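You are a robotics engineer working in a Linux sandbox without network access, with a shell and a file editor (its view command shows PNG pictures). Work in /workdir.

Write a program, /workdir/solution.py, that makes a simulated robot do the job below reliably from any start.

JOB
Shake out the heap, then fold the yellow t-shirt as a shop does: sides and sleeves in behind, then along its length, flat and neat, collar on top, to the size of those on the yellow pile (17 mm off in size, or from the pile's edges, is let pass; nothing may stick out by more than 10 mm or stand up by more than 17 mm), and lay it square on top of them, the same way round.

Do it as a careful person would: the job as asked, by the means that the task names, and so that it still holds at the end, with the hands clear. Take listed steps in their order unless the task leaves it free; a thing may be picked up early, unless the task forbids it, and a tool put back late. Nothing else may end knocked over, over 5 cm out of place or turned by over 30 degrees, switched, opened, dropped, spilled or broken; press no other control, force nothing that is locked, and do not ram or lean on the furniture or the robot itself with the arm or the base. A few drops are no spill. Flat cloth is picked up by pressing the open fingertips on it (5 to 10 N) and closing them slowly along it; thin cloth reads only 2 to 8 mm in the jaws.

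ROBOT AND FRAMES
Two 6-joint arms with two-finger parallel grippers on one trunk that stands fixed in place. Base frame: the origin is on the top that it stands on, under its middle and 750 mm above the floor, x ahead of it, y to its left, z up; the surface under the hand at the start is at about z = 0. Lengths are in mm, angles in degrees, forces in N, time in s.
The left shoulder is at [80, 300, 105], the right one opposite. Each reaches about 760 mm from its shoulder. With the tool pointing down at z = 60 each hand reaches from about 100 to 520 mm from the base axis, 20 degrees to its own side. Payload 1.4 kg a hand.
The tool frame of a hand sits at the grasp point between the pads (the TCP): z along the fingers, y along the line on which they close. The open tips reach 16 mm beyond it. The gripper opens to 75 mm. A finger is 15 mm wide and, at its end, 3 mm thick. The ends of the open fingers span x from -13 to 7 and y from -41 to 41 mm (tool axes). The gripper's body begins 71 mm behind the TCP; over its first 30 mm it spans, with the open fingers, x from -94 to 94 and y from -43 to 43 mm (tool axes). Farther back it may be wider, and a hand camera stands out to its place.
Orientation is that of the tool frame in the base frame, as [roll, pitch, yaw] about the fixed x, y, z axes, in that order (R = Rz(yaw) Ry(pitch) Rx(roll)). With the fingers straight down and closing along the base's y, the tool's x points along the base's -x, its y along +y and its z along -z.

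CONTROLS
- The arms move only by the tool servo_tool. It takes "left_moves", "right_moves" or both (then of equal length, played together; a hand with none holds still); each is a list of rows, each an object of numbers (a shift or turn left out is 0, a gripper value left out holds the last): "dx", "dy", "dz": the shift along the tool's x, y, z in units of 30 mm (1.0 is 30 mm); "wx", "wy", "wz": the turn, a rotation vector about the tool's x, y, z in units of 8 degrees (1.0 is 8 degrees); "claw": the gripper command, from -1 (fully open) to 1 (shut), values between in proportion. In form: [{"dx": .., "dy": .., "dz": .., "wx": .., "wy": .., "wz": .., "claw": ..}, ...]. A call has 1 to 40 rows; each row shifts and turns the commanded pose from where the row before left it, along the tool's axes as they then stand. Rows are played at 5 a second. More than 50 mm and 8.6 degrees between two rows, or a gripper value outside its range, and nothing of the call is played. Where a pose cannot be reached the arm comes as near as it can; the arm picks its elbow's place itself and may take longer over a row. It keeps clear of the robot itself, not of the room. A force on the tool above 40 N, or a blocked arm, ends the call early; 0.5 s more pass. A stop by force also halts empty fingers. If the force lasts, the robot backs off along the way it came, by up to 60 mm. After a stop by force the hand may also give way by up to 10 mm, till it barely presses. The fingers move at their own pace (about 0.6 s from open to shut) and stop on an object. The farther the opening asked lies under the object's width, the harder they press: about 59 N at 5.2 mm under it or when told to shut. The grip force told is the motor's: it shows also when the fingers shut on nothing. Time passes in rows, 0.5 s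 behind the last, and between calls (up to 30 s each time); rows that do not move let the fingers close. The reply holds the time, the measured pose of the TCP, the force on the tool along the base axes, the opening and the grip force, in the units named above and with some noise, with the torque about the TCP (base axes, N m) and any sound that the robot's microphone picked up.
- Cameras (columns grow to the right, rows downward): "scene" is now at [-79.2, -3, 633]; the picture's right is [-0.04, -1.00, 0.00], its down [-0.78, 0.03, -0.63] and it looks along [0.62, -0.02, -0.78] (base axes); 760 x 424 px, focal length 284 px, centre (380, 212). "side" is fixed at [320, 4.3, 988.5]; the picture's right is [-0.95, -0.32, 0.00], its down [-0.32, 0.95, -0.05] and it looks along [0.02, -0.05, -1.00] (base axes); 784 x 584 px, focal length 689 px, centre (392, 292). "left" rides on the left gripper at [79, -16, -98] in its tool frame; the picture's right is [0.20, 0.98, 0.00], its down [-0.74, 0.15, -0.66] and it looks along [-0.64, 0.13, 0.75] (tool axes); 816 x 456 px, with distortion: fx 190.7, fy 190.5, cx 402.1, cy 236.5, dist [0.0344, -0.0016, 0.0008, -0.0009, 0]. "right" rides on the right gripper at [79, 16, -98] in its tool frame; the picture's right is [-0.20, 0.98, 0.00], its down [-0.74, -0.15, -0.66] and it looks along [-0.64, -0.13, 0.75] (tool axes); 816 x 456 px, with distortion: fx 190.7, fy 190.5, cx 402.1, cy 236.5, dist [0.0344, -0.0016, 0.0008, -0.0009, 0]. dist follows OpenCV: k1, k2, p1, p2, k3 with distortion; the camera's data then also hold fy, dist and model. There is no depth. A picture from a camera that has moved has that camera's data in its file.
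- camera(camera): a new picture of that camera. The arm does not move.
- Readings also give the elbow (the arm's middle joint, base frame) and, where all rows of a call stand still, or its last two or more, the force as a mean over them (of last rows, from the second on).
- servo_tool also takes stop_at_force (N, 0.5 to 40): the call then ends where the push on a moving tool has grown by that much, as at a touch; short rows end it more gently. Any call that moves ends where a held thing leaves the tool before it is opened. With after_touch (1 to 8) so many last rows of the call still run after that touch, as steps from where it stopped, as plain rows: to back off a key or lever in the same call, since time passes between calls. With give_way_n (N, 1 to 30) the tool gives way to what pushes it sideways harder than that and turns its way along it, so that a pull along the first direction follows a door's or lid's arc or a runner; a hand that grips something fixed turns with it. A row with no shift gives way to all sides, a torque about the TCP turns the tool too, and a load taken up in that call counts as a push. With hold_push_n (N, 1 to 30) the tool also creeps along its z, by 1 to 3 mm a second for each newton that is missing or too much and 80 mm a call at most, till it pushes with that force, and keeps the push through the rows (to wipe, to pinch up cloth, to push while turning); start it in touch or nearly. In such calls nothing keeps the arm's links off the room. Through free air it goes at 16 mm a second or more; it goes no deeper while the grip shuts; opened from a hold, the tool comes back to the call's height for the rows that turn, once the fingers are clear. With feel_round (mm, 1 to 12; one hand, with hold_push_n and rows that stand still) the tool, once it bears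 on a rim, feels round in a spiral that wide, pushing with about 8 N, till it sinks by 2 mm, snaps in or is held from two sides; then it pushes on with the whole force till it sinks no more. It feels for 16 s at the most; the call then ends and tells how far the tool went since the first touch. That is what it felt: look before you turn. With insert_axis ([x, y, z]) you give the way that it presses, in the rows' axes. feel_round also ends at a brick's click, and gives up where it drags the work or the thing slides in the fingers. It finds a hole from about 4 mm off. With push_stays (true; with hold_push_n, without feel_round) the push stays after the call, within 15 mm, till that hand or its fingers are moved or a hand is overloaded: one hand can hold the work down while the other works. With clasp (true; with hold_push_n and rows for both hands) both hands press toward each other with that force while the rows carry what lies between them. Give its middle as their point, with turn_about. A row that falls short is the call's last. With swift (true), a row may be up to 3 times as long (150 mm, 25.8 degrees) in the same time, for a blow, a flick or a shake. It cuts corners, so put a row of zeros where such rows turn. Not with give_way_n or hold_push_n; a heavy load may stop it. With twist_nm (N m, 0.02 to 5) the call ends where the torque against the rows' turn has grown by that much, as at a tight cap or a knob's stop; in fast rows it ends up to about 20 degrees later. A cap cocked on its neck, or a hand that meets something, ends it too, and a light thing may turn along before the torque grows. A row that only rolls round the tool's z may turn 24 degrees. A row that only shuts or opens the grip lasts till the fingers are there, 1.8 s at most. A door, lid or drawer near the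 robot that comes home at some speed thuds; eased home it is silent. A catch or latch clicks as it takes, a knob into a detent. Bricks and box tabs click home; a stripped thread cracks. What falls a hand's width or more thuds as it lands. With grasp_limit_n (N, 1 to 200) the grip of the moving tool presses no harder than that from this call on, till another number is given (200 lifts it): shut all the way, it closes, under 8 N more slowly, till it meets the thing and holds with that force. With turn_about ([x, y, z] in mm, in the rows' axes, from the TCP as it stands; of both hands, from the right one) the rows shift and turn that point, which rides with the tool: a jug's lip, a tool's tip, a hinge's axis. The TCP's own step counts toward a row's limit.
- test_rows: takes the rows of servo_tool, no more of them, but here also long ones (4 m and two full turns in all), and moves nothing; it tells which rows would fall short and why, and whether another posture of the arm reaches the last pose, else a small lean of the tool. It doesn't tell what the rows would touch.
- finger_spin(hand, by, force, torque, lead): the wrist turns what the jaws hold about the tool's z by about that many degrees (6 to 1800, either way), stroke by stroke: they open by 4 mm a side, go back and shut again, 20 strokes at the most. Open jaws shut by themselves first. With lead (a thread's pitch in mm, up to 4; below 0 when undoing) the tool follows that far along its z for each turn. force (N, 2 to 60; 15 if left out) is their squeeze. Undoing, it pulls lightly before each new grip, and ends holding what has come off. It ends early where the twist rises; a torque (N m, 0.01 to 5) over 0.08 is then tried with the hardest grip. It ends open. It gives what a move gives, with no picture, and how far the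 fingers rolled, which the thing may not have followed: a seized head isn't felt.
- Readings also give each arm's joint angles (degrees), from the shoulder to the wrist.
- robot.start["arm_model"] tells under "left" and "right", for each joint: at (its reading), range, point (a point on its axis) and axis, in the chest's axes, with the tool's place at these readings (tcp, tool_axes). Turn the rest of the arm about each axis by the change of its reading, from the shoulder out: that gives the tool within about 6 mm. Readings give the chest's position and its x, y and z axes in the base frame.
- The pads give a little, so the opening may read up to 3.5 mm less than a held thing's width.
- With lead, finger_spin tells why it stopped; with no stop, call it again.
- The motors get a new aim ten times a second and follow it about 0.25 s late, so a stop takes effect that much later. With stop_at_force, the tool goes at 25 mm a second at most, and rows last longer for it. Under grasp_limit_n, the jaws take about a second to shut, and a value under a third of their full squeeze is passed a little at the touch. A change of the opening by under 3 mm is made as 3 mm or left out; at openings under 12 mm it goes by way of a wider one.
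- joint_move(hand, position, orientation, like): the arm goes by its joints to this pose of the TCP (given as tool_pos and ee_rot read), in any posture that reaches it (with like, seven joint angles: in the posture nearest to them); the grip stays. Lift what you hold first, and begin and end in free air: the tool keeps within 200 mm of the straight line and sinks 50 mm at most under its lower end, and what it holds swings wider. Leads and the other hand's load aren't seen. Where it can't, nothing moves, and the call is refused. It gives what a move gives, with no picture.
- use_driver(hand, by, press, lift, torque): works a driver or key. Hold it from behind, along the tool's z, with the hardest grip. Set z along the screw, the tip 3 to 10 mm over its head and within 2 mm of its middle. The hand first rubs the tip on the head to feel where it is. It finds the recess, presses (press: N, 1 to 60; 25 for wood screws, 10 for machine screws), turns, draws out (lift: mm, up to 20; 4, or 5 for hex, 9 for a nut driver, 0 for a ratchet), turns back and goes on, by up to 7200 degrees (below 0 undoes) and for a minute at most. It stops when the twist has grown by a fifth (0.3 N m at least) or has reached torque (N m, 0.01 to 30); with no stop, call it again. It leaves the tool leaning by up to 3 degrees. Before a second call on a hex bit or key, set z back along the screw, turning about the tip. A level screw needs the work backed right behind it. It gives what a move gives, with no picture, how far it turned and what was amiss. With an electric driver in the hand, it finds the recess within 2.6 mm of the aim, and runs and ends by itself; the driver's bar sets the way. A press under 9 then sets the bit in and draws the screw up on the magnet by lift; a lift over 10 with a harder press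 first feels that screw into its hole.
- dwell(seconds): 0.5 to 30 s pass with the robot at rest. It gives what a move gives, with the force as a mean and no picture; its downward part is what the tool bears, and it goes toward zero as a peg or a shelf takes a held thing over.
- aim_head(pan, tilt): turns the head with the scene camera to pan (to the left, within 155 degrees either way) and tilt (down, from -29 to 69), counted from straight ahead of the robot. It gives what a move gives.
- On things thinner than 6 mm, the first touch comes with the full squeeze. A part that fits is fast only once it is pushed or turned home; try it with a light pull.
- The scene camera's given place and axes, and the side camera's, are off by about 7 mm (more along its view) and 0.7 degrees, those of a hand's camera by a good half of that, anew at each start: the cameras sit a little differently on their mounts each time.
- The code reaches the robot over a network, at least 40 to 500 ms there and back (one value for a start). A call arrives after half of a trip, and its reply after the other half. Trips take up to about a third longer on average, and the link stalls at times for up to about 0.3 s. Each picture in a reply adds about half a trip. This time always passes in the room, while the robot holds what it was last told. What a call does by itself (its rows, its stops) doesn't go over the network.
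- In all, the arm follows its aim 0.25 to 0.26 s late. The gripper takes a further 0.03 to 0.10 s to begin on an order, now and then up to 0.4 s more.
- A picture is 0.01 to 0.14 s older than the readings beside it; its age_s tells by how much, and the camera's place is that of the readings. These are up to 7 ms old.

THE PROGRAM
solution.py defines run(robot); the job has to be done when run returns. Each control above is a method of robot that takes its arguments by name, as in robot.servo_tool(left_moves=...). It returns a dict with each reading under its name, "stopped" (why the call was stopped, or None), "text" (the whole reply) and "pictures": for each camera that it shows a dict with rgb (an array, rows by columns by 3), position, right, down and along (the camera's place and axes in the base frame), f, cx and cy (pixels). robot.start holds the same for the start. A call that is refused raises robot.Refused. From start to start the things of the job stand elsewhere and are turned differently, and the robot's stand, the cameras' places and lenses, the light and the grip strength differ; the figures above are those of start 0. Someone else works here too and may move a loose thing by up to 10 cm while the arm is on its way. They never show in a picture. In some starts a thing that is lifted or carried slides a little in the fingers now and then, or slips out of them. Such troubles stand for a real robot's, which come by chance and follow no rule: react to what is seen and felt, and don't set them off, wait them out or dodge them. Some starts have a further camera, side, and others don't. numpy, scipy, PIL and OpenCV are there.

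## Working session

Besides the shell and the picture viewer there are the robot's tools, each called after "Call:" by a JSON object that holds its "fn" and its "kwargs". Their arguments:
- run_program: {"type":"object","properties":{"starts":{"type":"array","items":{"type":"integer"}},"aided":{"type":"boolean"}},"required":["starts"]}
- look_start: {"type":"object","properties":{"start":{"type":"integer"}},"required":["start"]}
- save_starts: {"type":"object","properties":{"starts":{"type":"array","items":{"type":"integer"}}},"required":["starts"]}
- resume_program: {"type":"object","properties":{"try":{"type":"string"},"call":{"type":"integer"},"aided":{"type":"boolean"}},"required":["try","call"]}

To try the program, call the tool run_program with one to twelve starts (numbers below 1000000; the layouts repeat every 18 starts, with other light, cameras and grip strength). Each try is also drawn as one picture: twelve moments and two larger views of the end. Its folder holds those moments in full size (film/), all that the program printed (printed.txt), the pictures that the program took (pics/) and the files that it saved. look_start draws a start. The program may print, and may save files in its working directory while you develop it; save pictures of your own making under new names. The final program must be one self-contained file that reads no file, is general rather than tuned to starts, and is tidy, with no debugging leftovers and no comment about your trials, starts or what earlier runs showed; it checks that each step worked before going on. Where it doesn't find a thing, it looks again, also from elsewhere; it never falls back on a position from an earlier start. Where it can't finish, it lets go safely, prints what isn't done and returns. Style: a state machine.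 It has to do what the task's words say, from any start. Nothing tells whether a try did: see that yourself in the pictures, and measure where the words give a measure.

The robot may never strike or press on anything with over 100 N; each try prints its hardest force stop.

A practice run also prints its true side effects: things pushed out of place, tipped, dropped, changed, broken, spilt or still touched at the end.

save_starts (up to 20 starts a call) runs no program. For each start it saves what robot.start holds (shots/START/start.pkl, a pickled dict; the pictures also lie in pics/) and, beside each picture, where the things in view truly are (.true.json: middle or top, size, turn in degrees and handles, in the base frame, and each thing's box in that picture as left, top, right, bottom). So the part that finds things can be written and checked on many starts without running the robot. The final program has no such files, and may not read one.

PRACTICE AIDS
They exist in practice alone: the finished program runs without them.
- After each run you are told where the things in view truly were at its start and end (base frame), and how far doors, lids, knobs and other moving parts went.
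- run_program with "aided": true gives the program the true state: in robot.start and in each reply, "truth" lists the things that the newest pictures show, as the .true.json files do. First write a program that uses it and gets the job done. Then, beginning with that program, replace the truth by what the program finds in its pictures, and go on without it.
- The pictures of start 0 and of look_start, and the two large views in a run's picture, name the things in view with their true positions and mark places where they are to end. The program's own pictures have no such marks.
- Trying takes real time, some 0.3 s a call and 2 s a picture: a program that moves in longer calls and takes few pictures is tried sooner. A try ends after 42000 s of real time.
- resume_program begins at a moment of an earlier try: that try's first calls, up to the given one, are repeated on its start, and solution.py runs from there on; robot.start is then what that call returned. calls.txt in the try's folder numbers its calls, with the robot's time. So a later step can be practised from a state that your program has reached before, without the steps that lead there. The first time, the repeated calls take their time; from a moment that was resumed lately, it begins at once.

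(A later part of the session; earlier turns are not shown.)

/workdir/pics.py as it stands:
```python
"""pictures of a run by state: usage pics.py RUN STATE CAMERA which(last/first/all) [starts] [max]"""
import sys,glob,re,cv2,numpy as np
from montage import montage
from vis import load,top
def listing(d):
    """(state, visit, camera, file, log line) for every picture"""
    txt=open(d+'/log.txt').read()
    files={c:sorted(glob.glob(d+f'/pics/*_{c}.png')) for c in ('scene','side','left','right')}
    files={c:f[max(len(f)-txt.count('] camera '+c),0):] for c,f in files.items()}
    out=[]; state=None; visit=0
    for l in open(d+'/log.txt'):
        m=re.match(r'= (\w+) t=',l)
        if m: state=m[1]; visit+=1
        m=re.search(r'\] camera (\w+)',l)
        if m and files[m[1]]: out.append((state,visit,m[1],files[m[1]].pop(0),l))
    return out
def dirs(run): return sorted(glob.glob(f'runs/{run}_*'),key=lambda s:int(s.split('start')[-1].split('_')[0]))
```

```bash
cd /workdir && awk '/^= flatten t/,/^= check_stack/' runs/067_start232/log.txt | cut -c1-260
```

```text
= flatten t=232.6 #124
 #125 [2157s t=] camera side  [[498,17,3],[489,61,2],[378,5,15],[389,52,15]] n[474,52,2] open 0.25 top 52.0
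 #126 [2157s t=] camera scene  [[498,17,3],[489,61,2],[378,5,15],[389,52,15]] n[474,52,2] open 0.25 top 52.0
 #127 [2159s t=235.7]    | r9 [335,67,104] e[5,387,-126] a[26,-2,-4] F[1,2,0] g44.6/0
 #128 [2198s t=238.5]    | r8 [336,67,28] e[2,2,-73] a[13,8,31] F[-5,-5,4] g44.6/0
 #129 [2305s t=247.2]    | r40 [458,87,44] e[125,22,33] a[13,8,31] F[7,7,1] g43.7/0
 #130 [2311s t=250.0]    | r11 [330,-321,228] e[-126,-409,183] a[22,16,31] F[-3,2,-3] g43.7/0
= check_folded t=250.0 #130
 #131 [2312s t=] camera side  [[498,15,2],[490,62,2],[376,5,10],[390,52,16]] n[474,51,2] open 0.26 top 38.0
    TRUTH {"name": "yellow t-shirt", "centre": [378.0, 29.0, 12.0], "corners": [[280.0, 96.0, 15.0], [297.0, -65.0, 19.0], [504.0, -38.0, 8.0], [472.0, 125.0, 14.0]], "top_z": 38.0, "own_corners": [[498.0, 15.0, 2.0], [490.0, 62.0, 2.0], [376.0, 5.0, 10.0], [3
    TRUTH {"name": "folded yellow t-shirt", "centre": [321.0, -454.0, 35.0], "size": [189.0, 229.0, 21.0], "yaw": 114.0, "tilt": 0, "foot_top_z": [25.0, 46.0]}
    TRUTH {"name": "folded yellow t-shirt", "centre": [318.0, -448.0, 14.0], "size": [189.0, 229.0, 21.0], "yaw": 112.0, "tilt": 0, "foot_top_z": [2.0, 26.0]}
    TRUTH {"name": "stock tray", "centre": [320.0, -451.0, 11.0], "size": [230.0, 280.0, 22.0], "yaw": 113.0, "tilt": 0, "foot_top_z": [0.0, 22.0]}
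 #132 [2312s t=] camera scene  [[498,15,2],[490,62,2],[376,5,10],[390,52,16]] n[474,51,2] open 0.26 top 38.0
=   bundle [205, 174, 191] [383, 28] misfit [-9, -11] bulge 2
= fetch_tray t=250.0 #132
 #133 [2314s t=252.1]    | l5 [269,319,400] e[-61,-1,170] a[26,2,4] F[-1,0,-3] g21.9/0 | r5 [270,-323,402] e[-60,-3,172] a[26,-2,-4] F[0,2,3] g43.7/0
 #134 [2315s t=253.7] aim_head  
 #135 [2315s t=] camera scene  [[498,15,2],[490,62,2],[376,5,10],[390,52,16]] n[474,51,2] open 0.26 top 38.0
 #136 [2317s t=256.8]    | r12 [364,-566,70] e[94,-246,-330] a[62,-6,-5] F[1,0,0] g21.6/0
 #137 [2318s t=] camera right 
 #138 [2319s t=258.4]    | r4 [361,-556,28] e[-4,8,-42] a[26,29,24] F[3,-5,0] g21.6/0
 #139 [2321s t=259.3]    | r2 [362,-556,26] e[0,0,1] a[21,27,24] F[0,1,-1] g6.4/18
 #140 [2326s t=262.5]    | r13 [397,-341,24] e[38,209,-1] a[19,26,24] F[-5,0,0] g5.3/28
 #141 [2327s t=263.4]    | r2 [389,-331,24] e[1,0,-2] a[0,16,0] F[4,-1,0] g5.3/28
 #142 [2329s t=265.0]    | r5 [386,-352,149] e[7,-32,123] a[0,16,0] F[0,0,-1] g16.1/0
= fetch_tray t=265.0 #142
 #143 [2330s t=266.9]    | l7 [269,319,400] e[-1,-1,0] a[62,6,5] F[0,0,-1] g21.9/0 | r7 [269,-318,403] e[-119,33,253] a[10,16,0] F[0,-2,0] g16.1/0
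 #144 [2331s t=268.4] aim_head  
 #145 [2331s t=] camera scene  [[498,15,2],[490,62,2],[376,5,10],[390,52,16]] n[474,51,2] open 0.26 top 38.0
 #146 [2333s t=270.9]    | r9 [392,-349,71] e[122,-29,-329] a[62,-6,-5] F[1,0,2] g22.3/0
 #147 [2334s t=] camera right 
 #148 [2334s t=271.9]    | r1 [386,-323,70] e[-7,26,0] a[-3,16,10] F[-5,1,-2] g22.3/0
 #149 [2335s t=] camera right 
 #150 [2337s t=273.3]    | r4 [388,-322,50] e[-1,1,-20] a[-3,16,10] F[0,0,11] g22.3/1
 #151 [2338s t=274.1]    | r1 [386,-320,58] e[-2,1,33] a[-3,16,10] F[-4,1,0] g22.3/0
 #152 [2340s t=275.4]    | r4 [387,-318,51] e[-1,3,-2] a[-3,16,10] F[3,-4,16] g22.3/0
 #153 [2342s t=276.2]    | r1 [385,-314,60] e[-2,1,34] a[-3,16,10] F[-6,0,0] g22.3/0
 #154 [2344s t=277.6]    | r4 [386,-319,52] e[0,-4,-1] a[-3,16,10] F[3,-1,14] g22.5/2
 #155 [2345s t=278.3]    | r1 [388,-323,58] e[-1,4,33] a[-3,16,10] F[-4,2,0] g22.3/0
= TROUBLE Trouble the fingers do not get down round the tray's rim | line ['slide_tray']
 #156 [2347s t=279.7]    | l3 [269,319,466] e[-1,-1,66] a[62,6,5] F[0,1,-4] g29.9/0 | r3 [390,-325,117] e[1,2,64] a[-3,16,10] F[-1,0,-2] g30.1/0
 #157 [2349s t=281.4]    | l6 [331,317,231] e[61,-3,-234] a[69,7,5] F[0,0,1] g29.9/0 | r6 [329,-320,230] e[-60,6,112] a[2,15,10] F[-1,0,-2] g30.1/0
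= fetch_tray t=281.4 #157
 #158 [2350s t=283.0]    | l5 [272,319,398] e[-58,-1,168] a[26,2,4] F[0,1,-4] g29.9/0 | r5 [270,-318,399] e[-60,2,169] a[26,-2,-4] F[0,0,2] g30.1/0
 #159 [2351s t=284.1] aim_head  
 #160 [2351s t=] camera scene  [[498,15,2],[490,62,2],[376,5,10],[390,52,16]] n[474,51,2] open 0.26 top 38.0
 #161 [2353s t=286.6]    | r9 [381,-346,70] e[111,-26,-330] a[62,-6,-5] F[2,-1,1] g21.4/0
 #162 [2354s t=] camera right 
 #163 [2355s t=288.1]    | r4 [380,-332,28] e[0,13,-42] a[-1,16,4] F[-1,0,0] g21.4/0
 #164 [2356s t=289.1]    | r2 [379,-329,25] e[0,1,0] a[-1,16,4] F[-4,-1,1] g5.5/49
 #165 [2358s t=290.4]    | r1 [390,-332,26] e[11,-7,1] a[-1,16,4] F[3,0,1] g3.7/29
 #166 [2360s t=291.8]    | r1 [390,-328,26] e[-1,-3,0] a[0,16,0] F[4,0,0] g5.1/29
 #167 [2361s t=293.3]    | r5 [390,-345,149] e[-2,-27,123] a[0,16,0] F[-2,1,-2] g16.1/0
= fetch_tray t=293.3 #167
 #168 [2363s t=295.3]    | l7 [271,319,400] e[1,-1,0] a[62,6,5] F[0,0,-2] g29.9/0 | r7 [270,-320,400] e[-121,25,250] a[8,16,0] F[-1,-3,2] g16.1/0
 #169 [2363s t=296.3] aim_head  
 #170 [2364s t=] camera scene  [[498,15,2],[490,62,2],[376,5,10],[390,52,16]] n[474,51,2] open 0.26 top 38.0
= sight_pile t=296.3 #170
 #171 [2364s t=297.3]    | l1 [271,319,400] e[1,-1,0] a[62,6,5] F[-1,0,-1] g29.9/0 | r1 [270,-320,400] e[0,0,0] a[62,-6,-5] F[0,-1,0] g16.1/0
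 #172 [2365s t=] camera scene  [[498,15,2],[490,62,2],[376,5,10],[390,52,16]] n[474,51,2] open 0.26 top 38.0
 #173 [2367s t=300.8]    | r14 [429,-269,284] e[159,51,-116] a[62,-6,-5] F[-1,-1,-1] g19.1/0
 #174 [2368s t=] camera right 
 #175 [2371s t=306.0]    | r22 [400,-269,139] e[-29,-2,-144] a[28,17,-83] F[-1,0,-1] g0.0/42
 #176 [2373s t=307.8]    | r6 [400,-268,62] e[1,-1,-77] a[6,21,98] F[0,0,1] g0.0/42
 #177 [2374s t=] camera scene  [[498,15,2],[490,62,2],[376,5,10],[390,52,16]] n[474,51,2] open 0.26 top 38.0
 #178 [2375s t=308.9]    | r2 [399,-266,125] e[-1,2,70] a[1,20,98] F[-2,-1,-2] g0.0/42
=   felt right [4, -7] -2
 #179 [2377s t=312.0]    | r13 [332,-319,231] e[-67,-51,106] a[1,20,98] F[1,0,1] g0.0/42
 #180 [2380s t=316.1]    | l16 [388,-162,137] e[118,-482,-263] a[62,6,5] F[-6,7,-4] g0.0/40
 #181 [2382s t=317.8]    | l6 [392,-168,63] e[6,-4,-75] a[8,-39,-84] F[2,-3,4] g0.0/39
 #182 [2383s t=] camera scene  [[498,15,2],[490,62,2],[376,5,10],[390,52,16]] n[474,51,2] open 0.26 top 38.0
 #183 [2385s t=318.9]    | l2 [389,-164,128] e[3,1,73] a[8,-39,-84] F[-4,4,-2] g0.0/39
=   felt left [6, 0] 0
 #184 [2387s t=321.6]    | l11 [331,317,229] e[-55,481,104] a[8,-39,-84] F[3,-1,3] g0.0/38
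= stack t=321.6 #184
 #185 [2388s t=323.0] aim_head  
 #186 [2388s t=] camera scene  [[498,15,2],[490,62,2],[376,5,10],[390,52,16]] n[474,51,2] open 0.26 top 38.0
=   fold end [-102, 61]
=   fold end [-103, -62]
 #187 [2393s t=328.0]    | l17 [280,56,63] e[-50,-264,-167] a[26,2,4] F[1,-1,2] g64.4/0 | r17 [287,-51,67] e[-43,269,-163] a[26,-2,-4] F[-3,-3,-2] g64.4/0
 #188 [2393s t=] camera left 
 #189 [2394s t=] camera right 
    match left [276, 70] offset [6, -10] level 2 moved 6
    match right [298, -51] offset [-10, 0] level 2 moved 2
 #190 [2401s t=329.9]    | l5 [286,54,36] e[8,0,-29] a[33,-38,-92] F[-4,4,6] g64.2/0 | r5 [288,-51,31] e[2,0,-34] a[26,28,107] F[-2,0,5] g64.4/0
 #191 [2411s t=330.6]    | l1 [286,55,36] e[4,-4,9] a[33,-38,-92] F[-3,4,7] g64.2/0 | r1 [288,-51,31] e[0,0,4] a[26,28,107] F[-4,-1,8] g64.4/0
    match left [276, 70] offset [6, -9] level 3 moved 2
    match right [298, -51] offset [-9, 3] level -2 moved 3
 #192 [2533s t=337.8]    | l7 [297,62,30] e[15,3,2] a[33,-38,-92] F[0,1,1] g7.6/17 | r7 [303,-47,23] e[15,4,-1] a[26,28,107] F[-1,0,1] g7.6/18
=   across [62, -66]
 #193 [2614s t=343.0]    | l22 [250,-179,275] e[-43,-245,251] a[33,-38,-92] F[1,4,-3] g7.4/16 | r22 [263,-303,272] e[-39,-254,253] a[26,28,107] F[1,3,-1] g7.4/16
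 #194 [2616s t=] camera side  [[288,-302,77],[283,-195,76],[279,-253,176],[278,-206,160]] n[252,-225,71] open 0.08 top 277.0
 #195 [2683s t=347.0]    | l16 [450,-154,92] e[199,19,-183] a[52,-42,-107] F[-6,5,-2] g7.1/15 | r16 [465,-278,84] e[199,28,-189] a[51,33,94] F[4,0,1] g7.1/14
 #196 [2685s t=] camera side  [[324,-318,53],[315,-194,52],[385,-241,61],[375,-185,64]] n[284,-218,48] open 0.25 top 96.0
 #197 [2717s t=351.5]    | l19 [332,320,230] e[-119,466,148] a[15,-41,-87] F[4,-2,3] g22.1/0 | r19 [333,-319,231] e[-133,-38,151] a[8,23,100] F[2,-1,3] g22.3/0
= flatten_stack t=351.5 #197
 #198 [2718s t=] camera scene  [[324,-317,51],[314,-194,51],[386,-240,61],[375,-186,64]] n[285,-217,47] open 0.28 top 83.0
=   top (83.0, [48, 56, 72, 77])
 #199 [2719s t=353.1]    | r5 [472,-216,141] e[142,104,-89] a[26,-2,-4] F[-6,-2,-4] g44.4/0
 #200 [2739s t=355.1]    | r7 [473,-214,68] e[2,-1,-73] a[12,3,17] F[0,0,7] g44.4/0
 #201 [2836s t=363.7]    | r40 [354,-276,110] e[-117,-63,55] a[0,0,17] F[4,1,1] g44.4/0
 #202 [2907s t=372.2]    | r40 [441,-171,87] e[88,105,-23] a[0,0,17] F[-1,0,0] g44.4/0
 #203 [2919s t=374.4]    | r8 [334,-324,228] e[-106,-153,143] a[2,1,17] F[1,0,0] g44.4/0
 #204 [2920s t=] camera scene  [[326,-319,48],[310,-194,50],[385,-242,56],[369,-188,60]] n[282,-220,47] open 0.29 top 78.0
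=   top (78.0, [47, 56, 65, 62])
 #205 [2921s t=376.0]    | l5 [272,321,398] e[-58,1,168] a[26,2,4] F[0,-1,-3] g22.1/0 | r5 [271,-320,400] e[-59,0,170] a[26,-2,-4] F[-1,-1,-4] g44.4/0
= check_stack t=376.0 #205
```

```bash
cd /workdir && cat /tmp/neck.py; python /tmp/neck.py 065; python /tmp/neck.py 067; cat /tmp/cs2.py; python /tmp/cs2.py 067
```

```text
import sys,glob,json,re,numpy as np
for run in sys.argv[1:]:
  for d in sorted(glob.glob(f'runs/{run}_start*')):
    L=open(d+'/log.txt').read().split('\n')
    for i,l in enumerate(L):
        if not l.startswith('= check_stack'): continue
        T=[json.loads(x.split('TRUTH ')[1]) for x in L[i:i+7] if 'TRUTH' in x]
        if len(T)<2: continue
        s=T[0]; p=max([t for t in T if t['name'].startswith('folded')],key=lambda t:t['centre'][2]); a=np.radians(p['yaw']-90); R=np.array([[np.cos(a),-np.sin(a)],[np.sin(a),np.cos(a)]])
        f=lambda P:np.round((np.array(P)[...,:2]-p['centre'][:2])@R).astype(int).tolist()
        j=max(k for k in range(i) if L[k].startswith('= stack t'))
        j0=max(k for k in range(i) if L[k].startswith('= sight_pile t'))
        print(d[-3:],'far',f(s['corners'])[2:], [x[4:] for x in L[j0:i] if x.startswith('=   f')])
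        k=[k for k in range(j,i) if 'across' in L[k]][0]
        for x in L[k:i+2]:
            m=re.search(r' n(\[.*?\])',x)
            if m: print('     neck',f(eval(m[1])),eval(m[1])[2],end='')
            m=re.findall(r'\| ([lr])\d+ (\[.*?\]) e(\[.*?\]).*? g([\d.]+)',x)
            if len(m)==2 and eval(m[0][1])[2]<120: print('   hands',[(h,f(eval(q)),eval(q)[2],e,g) for h,q,e,g in m],end='')
        print()
198 far [[129, -88], [113, 95]] ['felt right [-8, 0] -1 seen [23, -54]', 'felt left [-8, 10] 1 seen [25, 34]', 'felt left [-10, 11] 1 seen [16, 40]', 'fold end [-109, 68]', 'fold end [-101, -70]']
     neck [-117, -6] 84   hands [('l', [73, 73], 92, '[-1,-7,8]', '7.3'), ('r', [81, -64], 84, '[-2,6,4]', '7.5')]     neck [-85, -20] 50     neck [-78, -19] 49     neck [-77, -20] 47     neck [-77, -20] 47
199 far [[119, -95], [110, 97]] ['felt right [-7, -2] -6 seen [22, -50]', 'felt left [-6, 8] -2 seen [22, 35]', 'felt left [-7, 11] -2 seen [18, 40]', 'fold end [-107, 75]', 'fold end [-106, -76]']
     neck [-103, -21] 80   hands [('l', [75, 86], 86, '[-1,-6,5]', '7.3'), ('r', [83, -72], 81, '[-2,6,5]', '6.8')]     neck [-85, -11] 62     neck [-86, -11] 59     neck [-83, -12] 49     neck [-83, -12] 49
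200 far [[108, -99], [109, 91]] ['felt right [7, -2] -6 seen [9, -52]', 'felt left [11, 9] -7 seen [2, 36]', 'fold end [-105, 76]', 'fold end [-105, -73]']
     neck [-124, 4] 65   hands [('l', [80, 80], 79, '[-6,-5,4]', '7.0'), ('r', [81, -77], 78, '[-2,4,2]', '6.4')]     neck [-98, 10] 47     neck [-99, 11] 47     neck [-101, 13] 47     neck [-101, 13] 47
201 far [[117, -100], [109, 81]] ['felt right [-2, -3] 0 seen [16, -50]', 'felt left [-8, 6] -2 seen [22, 38]', 'felt left [-6, 8] -3 seen [15, 42]', 'fold end [-105, 67]', 'fold end [-107, -75]']
     neck [-125, -12] 61   hands [('l', [73, 73], 87, '[-1,-10,8]', '6.4'), ('r', [83, -63], 88, '[-3,8,6]', '6.2')]     neck [-106, -25] 47     neck [-103, -27] 47     neck [-104, -26] 47     neck [-104, -26] 47
210 far [[115, -93], [106, 100]] ['felt right [-8, -5] -7 seen [24, -48]', 'felt left [-13, -3] 3 seen [28, 46]', 'felt left [-13, 1] 4 seen [16, 40]', 'fold end [-103, 70]', 'fold end [-99, -80]']
     neck [-130, 12] 70   hands [('l', [70, 81], 91, '[-3,-4,5]', '7.4'), ('r', [78, -73], 78, '[-4,3,2]', '7.0')]     neck [-101, -2] 47     neck [-99, 0] 47     neck [-100, 0] 47     neck [-100, 0] 47
213 far [[125, -89], [119, 90]] ['felt right [5, -14] -1 seen [9, -38]', 'felt left [5, -10] 2 seen [10, 53]', 'fold end [-105, 65]', 'fold end [-103, -69]']
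     neck [-120, 5] 71   hands [('l', [74, 64], 90, '[-4,-1,5]', '6.7'), ('r', [78, -66], 85, '[0,3,4]', '7.2')]     neck [-89, -1] 47     neck [-83, 5] 47     neck [-86, 4] 47     neck [-86, 4] 47
216 far [[125, -91], [119, 79]] ['felt right [4, -11] -4', 'felt left [-3, -2] 1', 'fold end [-106, 63]', 'fold end [-105, -63]']
     neck [-111, 10] 72   hands [('l', [75, 70], 88, '[214,-1,-188]', '6.5'), ('r', [80, -63], 81, '[211,2,-190]', '7.1')]     neck [-90, -7] 50     neck [-80, -14] 50     neck [-81, -15] 47     neck [-81, -15] 47
216 far [[116, -85], [117, 71]] ['felt right [2, -10] -2', 'felt left [-1, -2] 1', 'fold end [-105, 62]', 'fold end [-105, -63]']
     neck [-111, 1] 77   hands [('l', [80, 68], 86, '[214,-6,-190]', '6.5'), ('r', [79, -62], 83, '[211,-3,-190]', '7.5')]     neck [-89, -14] 57     neck [-89, -14] 55     neck [-90, -16] 51     neck [-90, -16] 51
217 far [[121, -85], [123, 99]] ['felt right [10, -9] -6', 'felt left [7, 2] 0', 'fold end [-106, 68]', 'fold end [-105, -65]']
     neck [-110, 3] 87   hands [('l', [75, 69], 86, '[209,1,-189]', '7.4'), ('r', [75, -72], 78, '[206,7,-191]', '7.0')]     neck [-89, -2] 54     neck [-82, 6] 54     neck [-82, 4] 53     neck [-82, 4] 53
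217 far [[111, -80], [112, 90]] ['felt right [9, -11] -6', 'felt left [6, 2] -2', 'fold end [-101, 66]', 'fold end [-102, -67]']
     neck [-122, 27] 74   hands [('l', [70, 67], 86, '[205,-2,-187]', '7.6'), ('r', [73, -72], 79, '[205,11,-190]', '6.4')]     neck [-98, 26] 52     neck [-96, 25] 52     neck [-96, 24] 47     neck [-96, 24] 47
223 far [[166, -93], [131, 82]] ['felt right [-9, -17] -4', 'felt right [-7, -19] -6', 'felt left [-14, -21] 7', 'felt left [-15, -18] 9', 'fold end [-111, 70]', 'fold end [-106, -67]']
     neck [-121, -52] 91   hands [('l', [59, 62], 98, '[205,15,-186]', '7.5'), ('r', [78, -66], 81, '[205,20,-187]', '8.1')]     neck [-79, -47] 47     neck [-47, -58] 47     neck [-48, -60] 47     neck [-48, -60] 47
223 far [[135, -81], [110, 88]] ['felt right [-7, -18] -6', 'felt right [-6, -20] -7', 'felt left [-13, -21] 7', 'felt left [-14, -18] 8', 'fold end [-103, 70]', 'fold end [-104, -67]']
     neck [-108, -23] 89   hands [('l', [60, 66], 98, '[209,16,-185]', '7.0'), ('r', [79, -60], 79, '[209,21,-189]', '7.3')]     neck [-84, -20] 47     neck [-76, -19] 47     neck [-76, -16] 47     neck [-76, -16] 47
224 far [[115, 80], [-81, 95]] ['felt right [17, 1] -6', 'felt left [12, 6] 2', 'fold end [-103, 68]', 'fold end [-105, -69]']
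     neck [-115, 9] 77   hands [('l', [70, 67], 92, '[210,7,-185]', '7.0'), ('r', [78, -72], 79, '[209,10,-190]', '7.6')]     neck [-90, 15] 52     neck [-88, 13] 53     neck [-89, 15] 48     neck [-89, 15] 48
224 far [[129, -93], [120, 82]] ['felt right [16, 1] -5', 'felt left [9, 6] 6', 'fold end [-101, 68]', 'fold end [-97, -66]']
     neck [-129, 15] 65   hands [('l', [66, 66], 92, '[206,2,-189]', '6.7'), ('r', [77, -73], 81, '[208,2,-189]', '6.7')]     neck [-109, 4] 47     neck [-94, 7] 47     neck [-95, 4] 47     neck [-95, 4] 47
229 far [[130, -85], [129, 84]] ['felt right [23, -12] -4', 'felt right [25, -12] -6', 'felt left [20, -15] 6', 'felt left [17, -13] 9', 'fold end [-104, 63]', 'fold end [-103, -60]']
     neck [-100, -7] 75   hands [('l', [62, 58], 99, '[200,-4,-185]', '7.8'), ('r', [71, -60], 85, '[199,1,-185]', '7.3')]     neck [-79, -6] 47     neck [-72, -6] 47     neck [-72, -7] 47     neck [-72, -7] 47
232 far [[119, -65], [105, 95]] ['felt right [4, -7] -2', 'felt left [6, 0] 0', 'fold end [-102, 61]', 'fold end [-103, -62]']
     neck [-139, 5] 71   hands [('l', [63, 62], 92, '[199,19,-183]', '7.1'), ('r', [70, -63], 84, '[199,28,-189]', '7.1')]     neck [-107, 9] 48     neck [-106, 10] 47     neck [-109, 8] 47     neck [-109, 8] 47
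233 far [[148, -97], [130, 93]] ['felt right [9, 10] -1', 'felt left [11, 14] -4', 'felt left [12, 15] -4', 'fold end [-101, 73]', 'fold end [-96, -77]', 'fold end [-99, 74]', 'fold end [-98, -76]']
     neck [-120, -12] 77   hands [('l', [76, 76], 82, '[209,1,-189]', '7.3'), ('r', [78, -73], 86, '[209,7,-188]', '8.2')]     neck [-92, -22] 47     neck [-66, -21] 47     neck [-65, -22] 47     neck [-65, -22] 47
import sys; sys.path.insert(0,'/workdir')
from pics import *
import json
for _f in sorted(glob.glob('/workdir/src/[a-c]_*.py')): exec(open(_f).read())
ims=[];lab=[]
for d in dirs(sys.argv[1]):
    n=d.split('start')[-1]
    if len(sys.argv)>2 and n not in sys.argv[2].split(','): continue
    A=listing(d); f=lambda st,c:[e for e in A if e[0]==st and e[2]==c]
    L=open(d+'/log.txt').read().split('\n'); idx=[k for k,l in enumerate(L) if l.startswith('= check_stack')]
    for i,e in zip(idx,f('check_stack','right')):
        T=[json.loads(x.split('TRUTH ')[1]) for x in L[i:i+7] if 'TRUTH' in x]
        s=T[0]; p=max([t for t in T if t['name'].startswith('folded')],key=lambda t:t['centre'][2]); tp=Frame(p['centre'],p['yaw']-90)
        vb=View(load([b for b in f('sight_pile','right') if b[1]<e[1]][-1][3])); v=View(load(e[3]))
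        fr=Folded(vb,tp,(PILE_TOP-13,)).frame
        g=raster((-150,165),(-135,135),0.6)[::-1,::-1]
        px=lambda uv:(int((135-uv[1])/.6),int((165-uv[0])/.6))
        P=raised(fr.place(g),PILE_TOP+12); im=np.clip(np.stack([v.sample(v.picture['rgb'][...,k],P) for k in (2,1,0)],-1)*1.25,0,255).astype(np.uint8).copy()
        cv2.rectangle(im,px((114.5,94.5)),px((-114.5,-94.5)),(255,255,255),1)
        for q in list(tp.local(np.array(s['corners'])))+[tp.local(np.array(s['neck']))]: cv2.circle(im,px(q),4,(255,0,255),-1)
        for q in list(tp.local(np.array(s['own_corners'])))[:2]: cv2.circle(im,px(q),4,(255,255,0),-1)
        ims.append(im); lab.append(n)
montage(ims,4,450,'v/a.png',lab)
```

View /workdir/v/a.png

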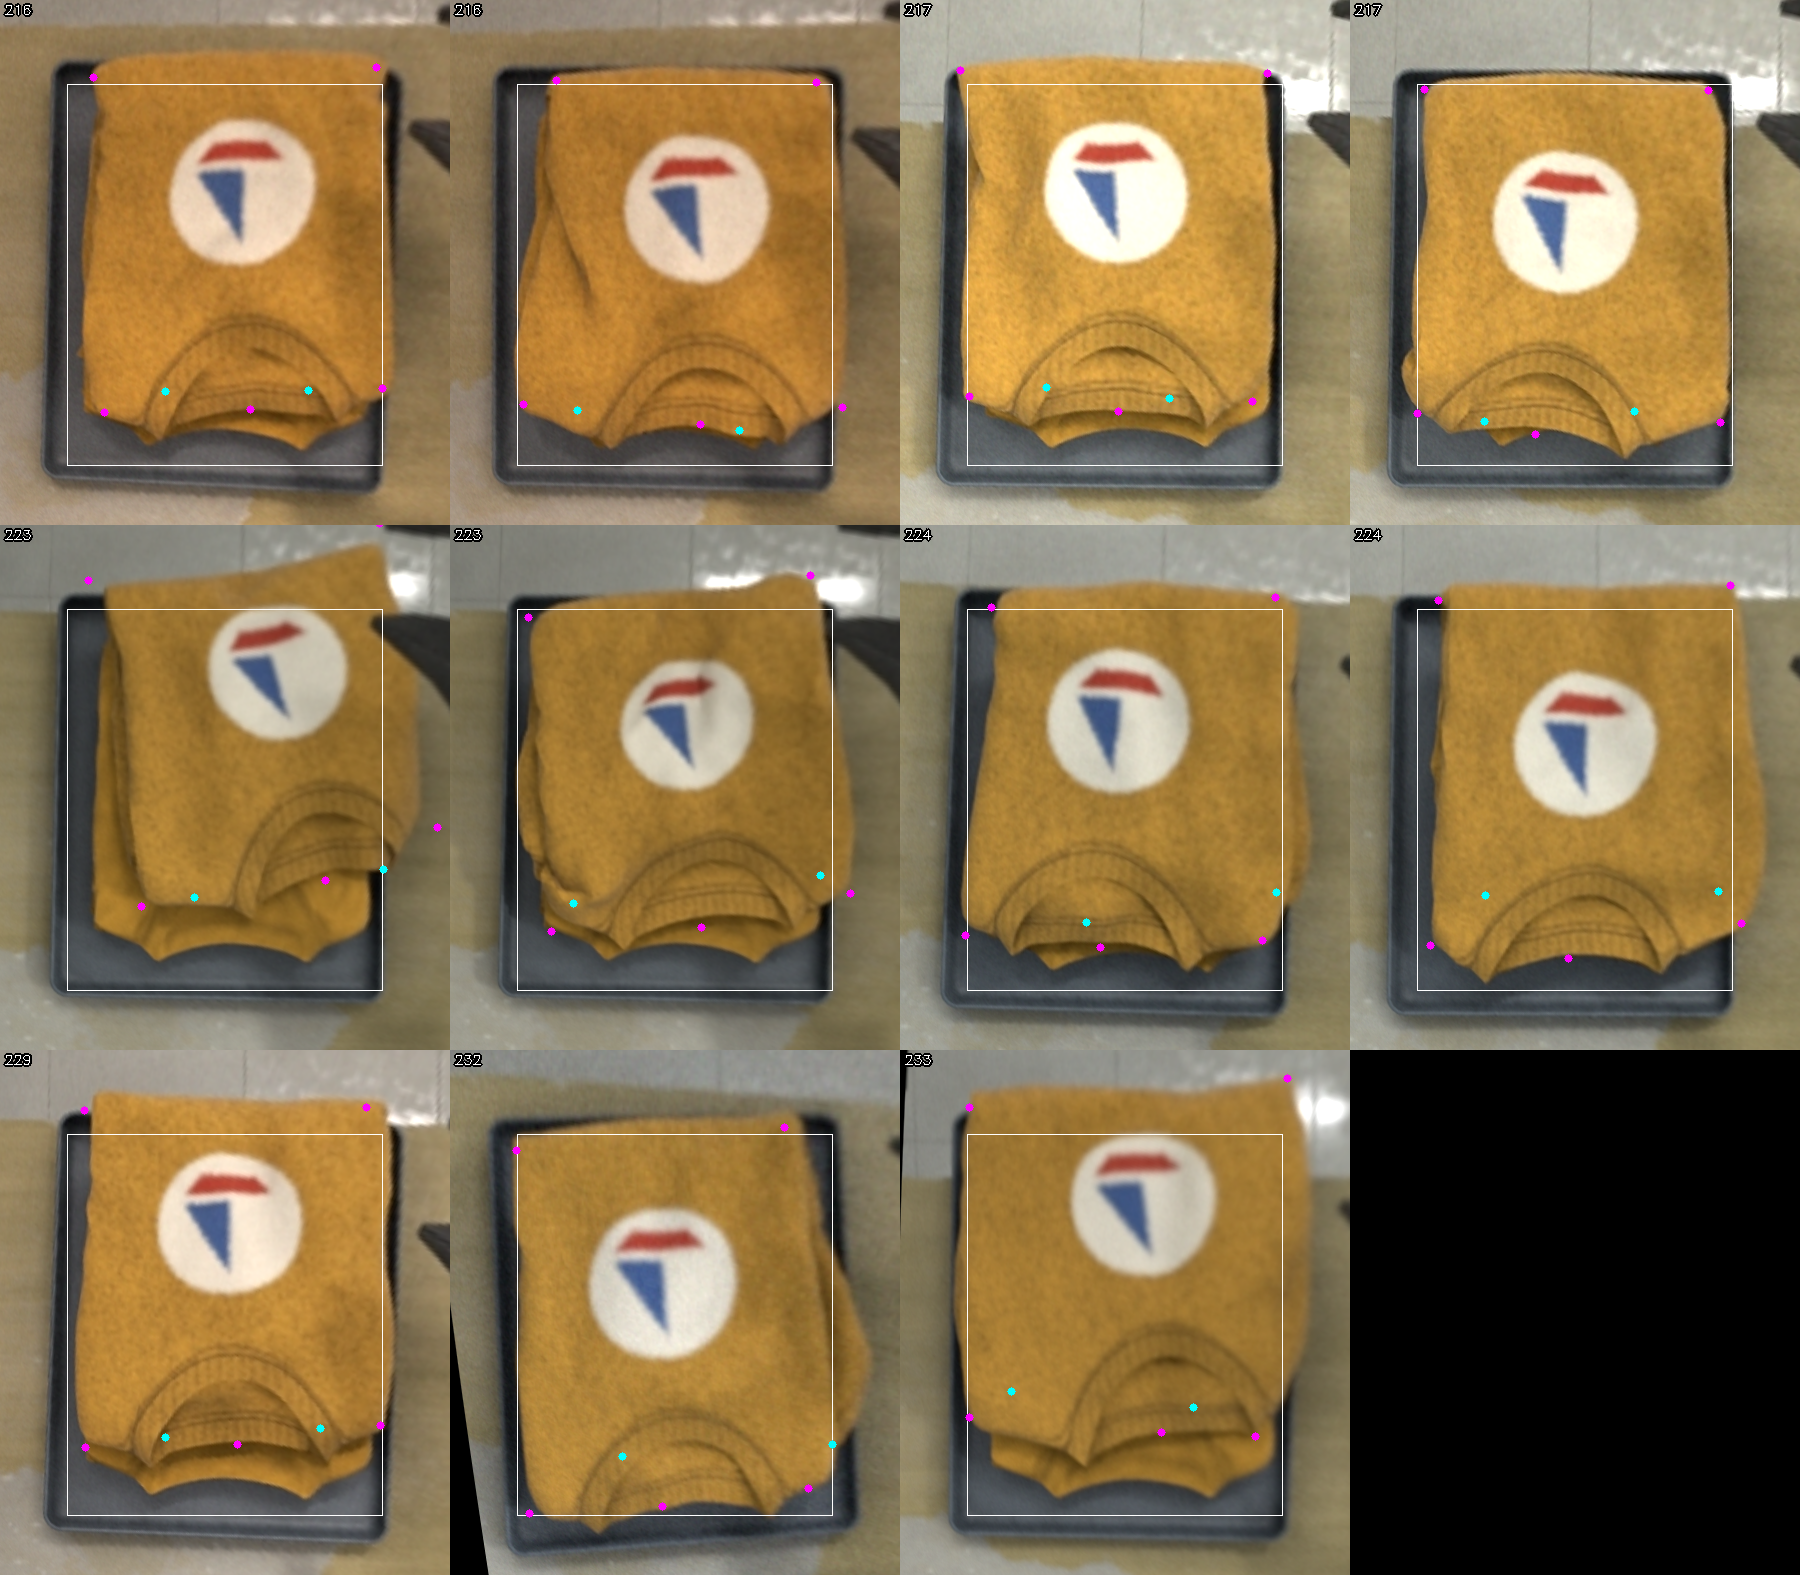

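```bash
cd /workdir && awk '/^= stack t/,/^= flatten_stack/' runs/067_start233/log.txt | cut -c1-220 | head -40; echo; awk '/^= stack t/,/^= clear_pile/' runs/067_start220/log.txt | cut -c1-220 | head -40; echo;  awk '/^= fold_length t/,/^= park/' runs/067_start225/log.txt | grep -v TRUTH | cut -c1-220 | head -40
```

```text
= stack t=763.2 #344
 #345 [5980s t=764.9] aim_head  
 #346 [5981s t=] camera scene  [[490,22,2],[483,60,17],[414,22,6],[406,-47,5]] n[479,31,2] open 0.29 top 43.0
=   fold end [-101, 73]
=   fold end [-96, -77]
 #347 [5984s t=769.6]    | l14 [302,74,59] e[-28,-246,-171] a[26,2,4] F[1,-1,0] g64.1/0 | r14 [298,-56,69] e[-32,264,-161] a[26,-2,-4] F[0,1,2] g63.6/0
 #348 [5985s t=] camera left 
 #349 [5986s t=] camera right 
    match left [292, 73] offset [8, 10] level -8 moved 8
    match right [306, -76] offset [-3, 24] level 3 moved 8
 #350 [5998s t=773.0]   stopped in row 4 (left hand): the force on the tool passed its limit at 40 N (the readings are from after the stop); the commanded pose is now the measured one | l4 [300,82,26] e[-1,6,-29] a[29,-4
   >> stopped in row 4 (left hand): the force on the tool passed its limit at 40 N (the readings are from after the stop); the commanded pose is now the measured one
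=   retry a move was stopped
 #351 [6020s t=775.0]    | l3 [300,84,87] e[0,2,61] a[29,-40,-98] F[-1,-1,-3] g30.1/0 | r3 [302,-53,102] e[-1,-1,63] a[29,24,100] F[0,0,-2] g29.6/0
 #352 [6027s t=778.7]    | l13 [327,320,229] e[27,238,138] a[29,-40,-98] F[-1,-1,-2] g30.1/0 | r13 [331,-320,228] e[29,-269,123] a[29,24,100] F[1,0,0] g29.6/0
 #353 [6028s t=] camera scene  [[490,22,3],[481,64,16],[414,22,6],[405,-47,5]] n[479,31,2] open 0.29 top 41.0
=   fold end [-99, 74]
=   fold end [-98, -76]
 #354 [6031s t=783.8]    | l14 [289,68,57] e[-41,-252,-173] a[26,2,4] F[0,0,1] g64.1/0 | r14 [306,-78,67] e[-24,242,-163] a[26,-2,-4] F[0,-1,0] g64.6/0
 #355 [6032s t=] camera left 
 #356 [6033s t=] camera right 
    match left [288, 70] offset [9, 9] level -8 moved 13
    match right [306, -78] offset [-2, 22] level 3 moved 23
 #357 [6045s t=787.1]    | l5 [299,77,27] e[11,6,-29] a[31,-35,-94] F[-5,5,10] g64.0/0 | r5 [306,-55,37] e[0,23,-30] a[29,20,101] F[-3,0,9] g64.6/0
    match left [288, 70] offset [9, 12] level -6 moved 3
    match right [306, -78] offset [-3, 24] level 3 moved 2
 #358 [6168s t=794.7]    | l7 [313,79,21] e[16,0,3] a[31,-35,-94] F[0,0,2] g7.6/21 | r7 [323,-50,34] e[19,5,5] a[29,20,101] F[-1,-1,2] g8.6/27
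=   across [72, -77]
 #359 [6258s t=800.1]    | l21 [268,-160,270] e[-43,-244,255] a[31,-35,-94] F[0,4,-4] g7.4/20 | r21 [268,-310,270] e[-50,-256,245] a[29,20,101] F[0,1,-1] g8.4/26
 #360 [6266s t=] camera side  [[306,-266,88],[310,-181,95],[290,-238,143],[285,-305,170]] n[281,-242,77] open 0.12 top 280.0
 #361 [6352s t=804.9]    | l15 [478,-157,82] e[209,1,-189] a[50,-41,-109] F[-8,6,-2] g7.3/19 | r15 [478,-306,86] e[209,7,-188] a[61,20,100] F[-7,0,1] g8.2/24
 #362 [6365s t=] camera side  [[325,-273,51],[341,-169,54],[373,-242,57],[410,-304,73]] n[309,-252,47] open 0.26 top 99.0
 #363 [6460s t=810.3]    | l18 [331,321,229] e[-148,475,151] a[15,-40,-93] F[-1,0,-1] g21.5/0 | r18 [332,-318,229] e[-148,-10,148] a[11,16,93] F[1,0,2] g21.5/0
= flatten_stack t=810.3 #363

= stack t=331.9 #172
 #173 [2729s t=333.4] aim_head  
 #174 [2730s t=] camera scene  [[484,19,5],[493,51,4],[412,87,5],[413,4,11]] n[481,27,2] open 0.26 top 42.0
=   fold end [-99, 60]
=   fold end [-99, -63]
 #175 [2733s t=338.3]    | l16 [294,64,61] e[-36,-256,-169] a[26,2,4] F[0,-2,-2] g63.5/0 | r16 [283,-34,71] e[-47,286,-159] a[26,-2,-4] F[-2,-3,-2] g64.0/0
 #176 [2734s t=] camera left 
 #177 [2735s t=] camera right 
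    match left [287, 75] offset [10, -16] level -4 moved 8
    match right [290, -48] offset [0, 14] level 5 moved 8
=   retry no clear way for the arm
 #178 [2736s t=340.2]    | l3 [294,64,122] e[0,0,63] a[27,-43,-101] F[0,1,-3] g29.5/0 | r3 [282,-34,132] e[-1,-1,64] a[33,28,98] F[1,0,-2] g30.0/0
 #179 [2738s t=343.9]    | l14 [330,319,229] e[37,255,105] a[27,-43,-101] F[1,-1,2] g29.5/0 | r14 [328,-319,231] e[45,-286,98] a[39,35,106] F[-2,2,-5] g30.0/0
 #180 [2739s t=] camera scene  [[484,19,5],[493,51,4],[412,87,5],[413,4,11]] n[481,27,2] open 0.26 top 42.0
=   fold end [-97, 60]
=   fold end [-100, -62]
=   retry no clear way for the arm
 #181 [2741s t=346.1]    | l3 [331,318,296] e[1,-2,66] a[26,2,4] F[-2,1,-4] g29.5/0 | r3 [329,-320,296] e[-1,0,66] a[26,-2,-4] F[-2,1,-6] g30.0/0
 #182 [2741s t=347.3]    | l2 [330,319,230] e[0,-1,-65] a[34,2,4] F[-1,-1,-2] g29.5/0 | r2 [328,-321,233] e[-2,-1,-62] a[34,-2,-4] F[-3,1,-4] g30.0/0
 #183 [2742s t=] camera scene  [[484,19,5],[493,51,4],[412,87,5],[413,4,11]] n[481,27,2] open 0.26 top 42.0
=   fold end [-100, 60]
=   fold end [-100, -65]
 #184 [2746s t=353.0]    | l21 [299,60,60] e[-31,-260,-170] a[26,2,4] F[0,0,0] g63.5/0 | r21 [289,-36,70] e[-41,284,-160] a[26,-2,-4] F[-1,-2,1] g65.0/0
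 #185 [2747s t=] camera left 
 #186 [2747s t=] camera right 
    match left [288, 76] offset [9, -16] level -4 moved 2
    match right [289, -49] offset [2, 12] level 5 moved 2
=   retry no clear way for the arm
 #187 [2754s t=355.2]    | l4 [301,60,124] e[2,0,65] a[26,-44,-102] F[-1,0,-2] g29.8/0 | r4 [289,-37,133] e[0,-2,65] a[34,27,96] F[0,-1,-2] g30.5/0
 #188 [2756s t=358.6]    | l14 [330,319,229] e[31,259,105] a[26,-44,-102] F[-3,-1,-4] g29.8/0 | r14 [330,-320,232] e[41,-285,99] a[37,31,112] F[-1,1,-3] g30.5/0
= TROUBLE Blocked no clear way for the arm | line ['take', 'pinch', 'press', 'move']
 #189 [2757s t=359.9]    | l3 [328,320,294] e[-2,0,64] a[26,2,4] F[-2,0,-4] g29.8/0 | r3 [328,-321,298] e[-2,-1,68] a[26,-2,-4] F[2,1,2] g30.5/0
 #190 [2758s t=361.0]    | l2 [329,319,232] e[-1,-1,-63] a[34,2,4] F[2,0,3] g29.8/0 | r2 [328,-321,232] e[-2,-1,-62] a[34,-2,-4] F[0,-1,0] g30.5/0
= clear_pile t=361.0 #190

= fold_length t=711.8 #344
 #345 [7921s t=] camera side  [[121,-25,9],[122,34,12],[471,104,22],[424,38,21]] n[519,40,-17] open 0.5 top 46.0
 #346 [7922s t=] camera scene  [[121,-25,9],[122,34,12],[471,104,22],[424,38,21]] n[519,40,-17] open 0.5 top 46.0
=   strip [424, 88, 6] [97, 8] [[81, -86], [90, -88], [87, -91], [80, -98]]
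=   retry no clear way for the arm
 #347 [7924s t=715.1]    | l3 [333,321,297] e[3,1,67] a[26,2,4] F[1,0,2] g30.5/0 | r3 [330,-320,293] e[0,0,63] a[26,-2,-4] F[1,0,2] g29.5/0
 #348 [7925s t=716.3]    | l2 [333,321,234] e[3,1,-60] a[34,2,4] F[2,0,4] g30.5/0 | r2 [331,-320,230] e[1,0,-65] a[34,-2,-4] F[2,0,3] g29.5/0
 #349 [7926s t=] camera scene  [[121,-25,9],[122,34,12],[471,104,22],[424,38,21]] n[519,40,-17] open 0.5 top 46.0
=   strip [424, 88, 6] [97, 9] [[81, -86], [89, -88], [87, -92], [80, -98]]
=   retry no clear way for the arm
 #350 [7929s t=719.3]    | l3 [333,323,297] e[3,3,67] a[26,2,4] F[-2,0,-5] g30.5/0 | r3 [333,-319,293] e[3,1,63] a[26,-2,-4] F[-3,0,-5] g29.5/0
 #351 [7930s t=720.5]    | l2 [333,322,233] e[3,2,-62] a[34,2,4] F[1,1,0] g30.5/0 | r2 [332,-320,230] e[2,0,-65] a[34,-2,-4] F[-2,-1,-2] g29.5/0
 #352 [7930s t=] camera scene  [[121,-25,9],[122,34,12],[471,104,22],[424,38,21]] n[519,40,-17] open 0.5 top 46.0
=   strip [424, 89, 6] [97, 9] [[81, -86], [89, -88], [87, -91], [80, -99]]
=   retry no clear way for the arm
 #353 [7933s t=723.5]    | l3 [332,320,297] e[2,0,67] a[26,2,4] F[2,0,3] g30.5/0 | r3 [332,-320,293] e[2,0,63] a[26,-2,-4] F[2,0,2] g29.5/0
 #354 [7934s t=724.8]    | l2 [332,320,233] e[2,0,-62] a[34,2,4] F[-3,0,-3] g30.5/0 | r2 [330,-320,230] e[0,0,-65] a[34,-2,-4] F[1,-1,3] g29.5/0
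= TROUBLE Blocked no clear way for the arm | line ['take', 'pinch', 'hover', 'move']
 #355 [7935s t=726.2]    | l3 [332,321,296] e[2,1,66] a[26,2,4] F[-3,0,-3] g30.5/0 | r3 [332,-320,292] e[2,0,62] a[26,-2,-4] F[-2,1,-4] g29.5/0
 #356 [7936s t=727.4]    | l2 [333,321,232] e[3,1,-62] a[34,2,4] F[-1,0,2] g30.5/0 | r2 [332,-319,229] e[2,1,-66] a[34,-2,-4] F[3,-1,4] g29.5/0
= park_tray t=727.4 #356
```

```bash
cd /workdir && for n in 225 224 230; do echo "--- $n"; grep -E "^= .*(spread|TROUBLE|retry|strip|cuff)" runs/067_start$n/log.txt | cut -c1-200; done; grep -h "^=   spread" runs/067_start*/log.txt runs/065_start*/log.txt
```

```text
--- 225
= TROUBLE Spoilt the shirt does not come open | line ['count_regrip']
= spread t=624.7 #304
= check_spread t=640.0 #306
=   spread [431, 152, 194, 218, 3] [101, 11]
=   cuff [356, 193] near [57, 20] [0.5]
=   retry the fingers hold too little
=   cuff [354, 195] near [57, 20] [0.5]
=   cuff [328, -203] near [41, 20] [0.0]
=   strip [424, 88, 6] [97, 8] [[81, -86], [90, -88], [87, -91], [80, -98]]
=   retry no clear way for the arm
=   strip [424, 88, 6] [97, 9] [[81, -86], [89, -88], [87, -92], [80, -98]]
=   retry no clear way for the arm
=   strip [424, 89, 6] [97, 9] [[81, -86], [89, -88], [87, -91], [80, -99]]
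=   retry no clear way for the arm
= TROUBLE Blocked no clear way for the arm | line ['take', 'pinch', 'hover', 'move']
--- 224
= spread t=152.6 #78
= check_spread t=166.7 #80
=   spread [439, 158, 240, 202, -3] [131, -4]
=   cuff [328, 237] near [22, 20] [0.3]
=   cuff [346, -181] near [27, 20] [0.3]
=   retry no clear way for the arm
=   cuff [330, -183] near [27, 30] [0.7, 0.2]
=   strip [437, 85, -5] [127, 2] [[81, -78], [86, -85], [90, -89], [95, -91]]
= TROUBLE Spoilt the shirt does not lie square on the pile | line []
= spread t=729.1 #369
= check_spread t=743.0 #371
=   spread [435, 155, 204, 194, -3] [131, -3]
=   cuff [348, 205] near [22, 20] [0.5]
=   cuff [330, -191] near [27, 20] [0.3]
=   retry a move was stopped
=   cuff [332, -189] near [27, 20] [0.2]
=   strip [430, 86, -3] [122, -7] [[81, -82], [87, -84], [85, -93], [81, -101]]
=   retry no clear way for the arm
=   strip [428, 86, -3] [122, -5] [[80, -83], [87, -84], [86, -92], [83, -99]]
= TROUBLE Spoilt the shirt does not lie square on the pile | line []
--- 230
=   retry the fingers hold too little
=   retry the fingers hold too little
=   retry the fingers hold too little
= TROUBLE Trouble the fingers hold too little | line ['take', 'check_grip']
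= spread t=487.1 #252
= check_spread t=499.7 #254
=   spread [436, 156, 238, 176, 20] [144, -98]
=   cuff [276, 223] near [57, 20] [0.0]
=   cuff [378, -173] near [80, 50] [2.8, 2.7, 2.3, 3.5, 3.3]
=   retry no clear way for the arm
=   cuff [378, -173] near [80, 50] [2.8, 2.7, 2.3, 3.5, 3.3]
=   retry no clear way for the arm
=   cuff [374, -173] near [80, 50] [4.5, 2.6, 2.2, 2.0, 3.2]
=   retry no clear way for the arm
= TROUBLE Blocked no clear way for the arm | line ['take', 'pinch', 'hover', 'move']
=   spread [443, 156, 230, 242, 0] [134, -4]
=   spread [445, 160, 194, 214, 1] [137, -6]
=   spread [386, 155, 200, 192, 2] [128, 6]
=   spread [321, 199, 204, 208, -4] [182, 25]
=   spread [313, 182, 206, 200, 12] [203, -25]
=   spread [324, 192, 196, 200, -4] [180, 20]
=   spread [384, 157, 192, 202, 2] [125, 7]
=   spread [430, 154, 176, 230, 3] [122, -8]
=   spread [400, 161, 196, 246, -3] [125, 18]
=   spread [389, 160, 198, 198, -1] [130, 18]
=   spread [439, 158, 240, 202, -3] [131, -4]
=   spread [435, 155, 204, 194, -3] [131, -3]
=   spread [431, 152, 194, 218, 3] [101, 11]
=   spread [442, 159, 184, 214, 5] [133, -22]
=   spread [429, 158, 228, 196, -2] [114, 11]
=   spread [436, 156, 238, 176, 20] [144, -98]
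=   spread [440, 159, 218, 238, 5] [130, 5]
=   spread [394, 151, 194, 170, 6] [132, -18]
=   spread [408, 157, 180, 184, 10] [127, -3]
=   spread [394, 156, 180, 190, 5] [134, -8]
=   spread [438, 157, 232, 248, 2] [138, -13]
=   spread [406, 154, 186, 240, 6] [130, 1]
=   spread [389, 159, 246, 168, 3] [127, -15]
=   spread [400, 157, 206, 170, 3] [121, -10]
=   spread [436, 155, 204, 208, 7] [136, -10]
=   spread [436, 161, 190, 244, 4] [131, -5]
=   spread [396, 161, 206, 238, 1] [124, -5]
=   spread [429, 158, 200, 206, 4] [127, -21]
=   spread [452, 152, 186, 176, 1] [135, 24]
=   spread [430, 156, 230, 248, 19] [139, -96]
=   spread [388, 154, 206, 202, -3] [126, 11]
```

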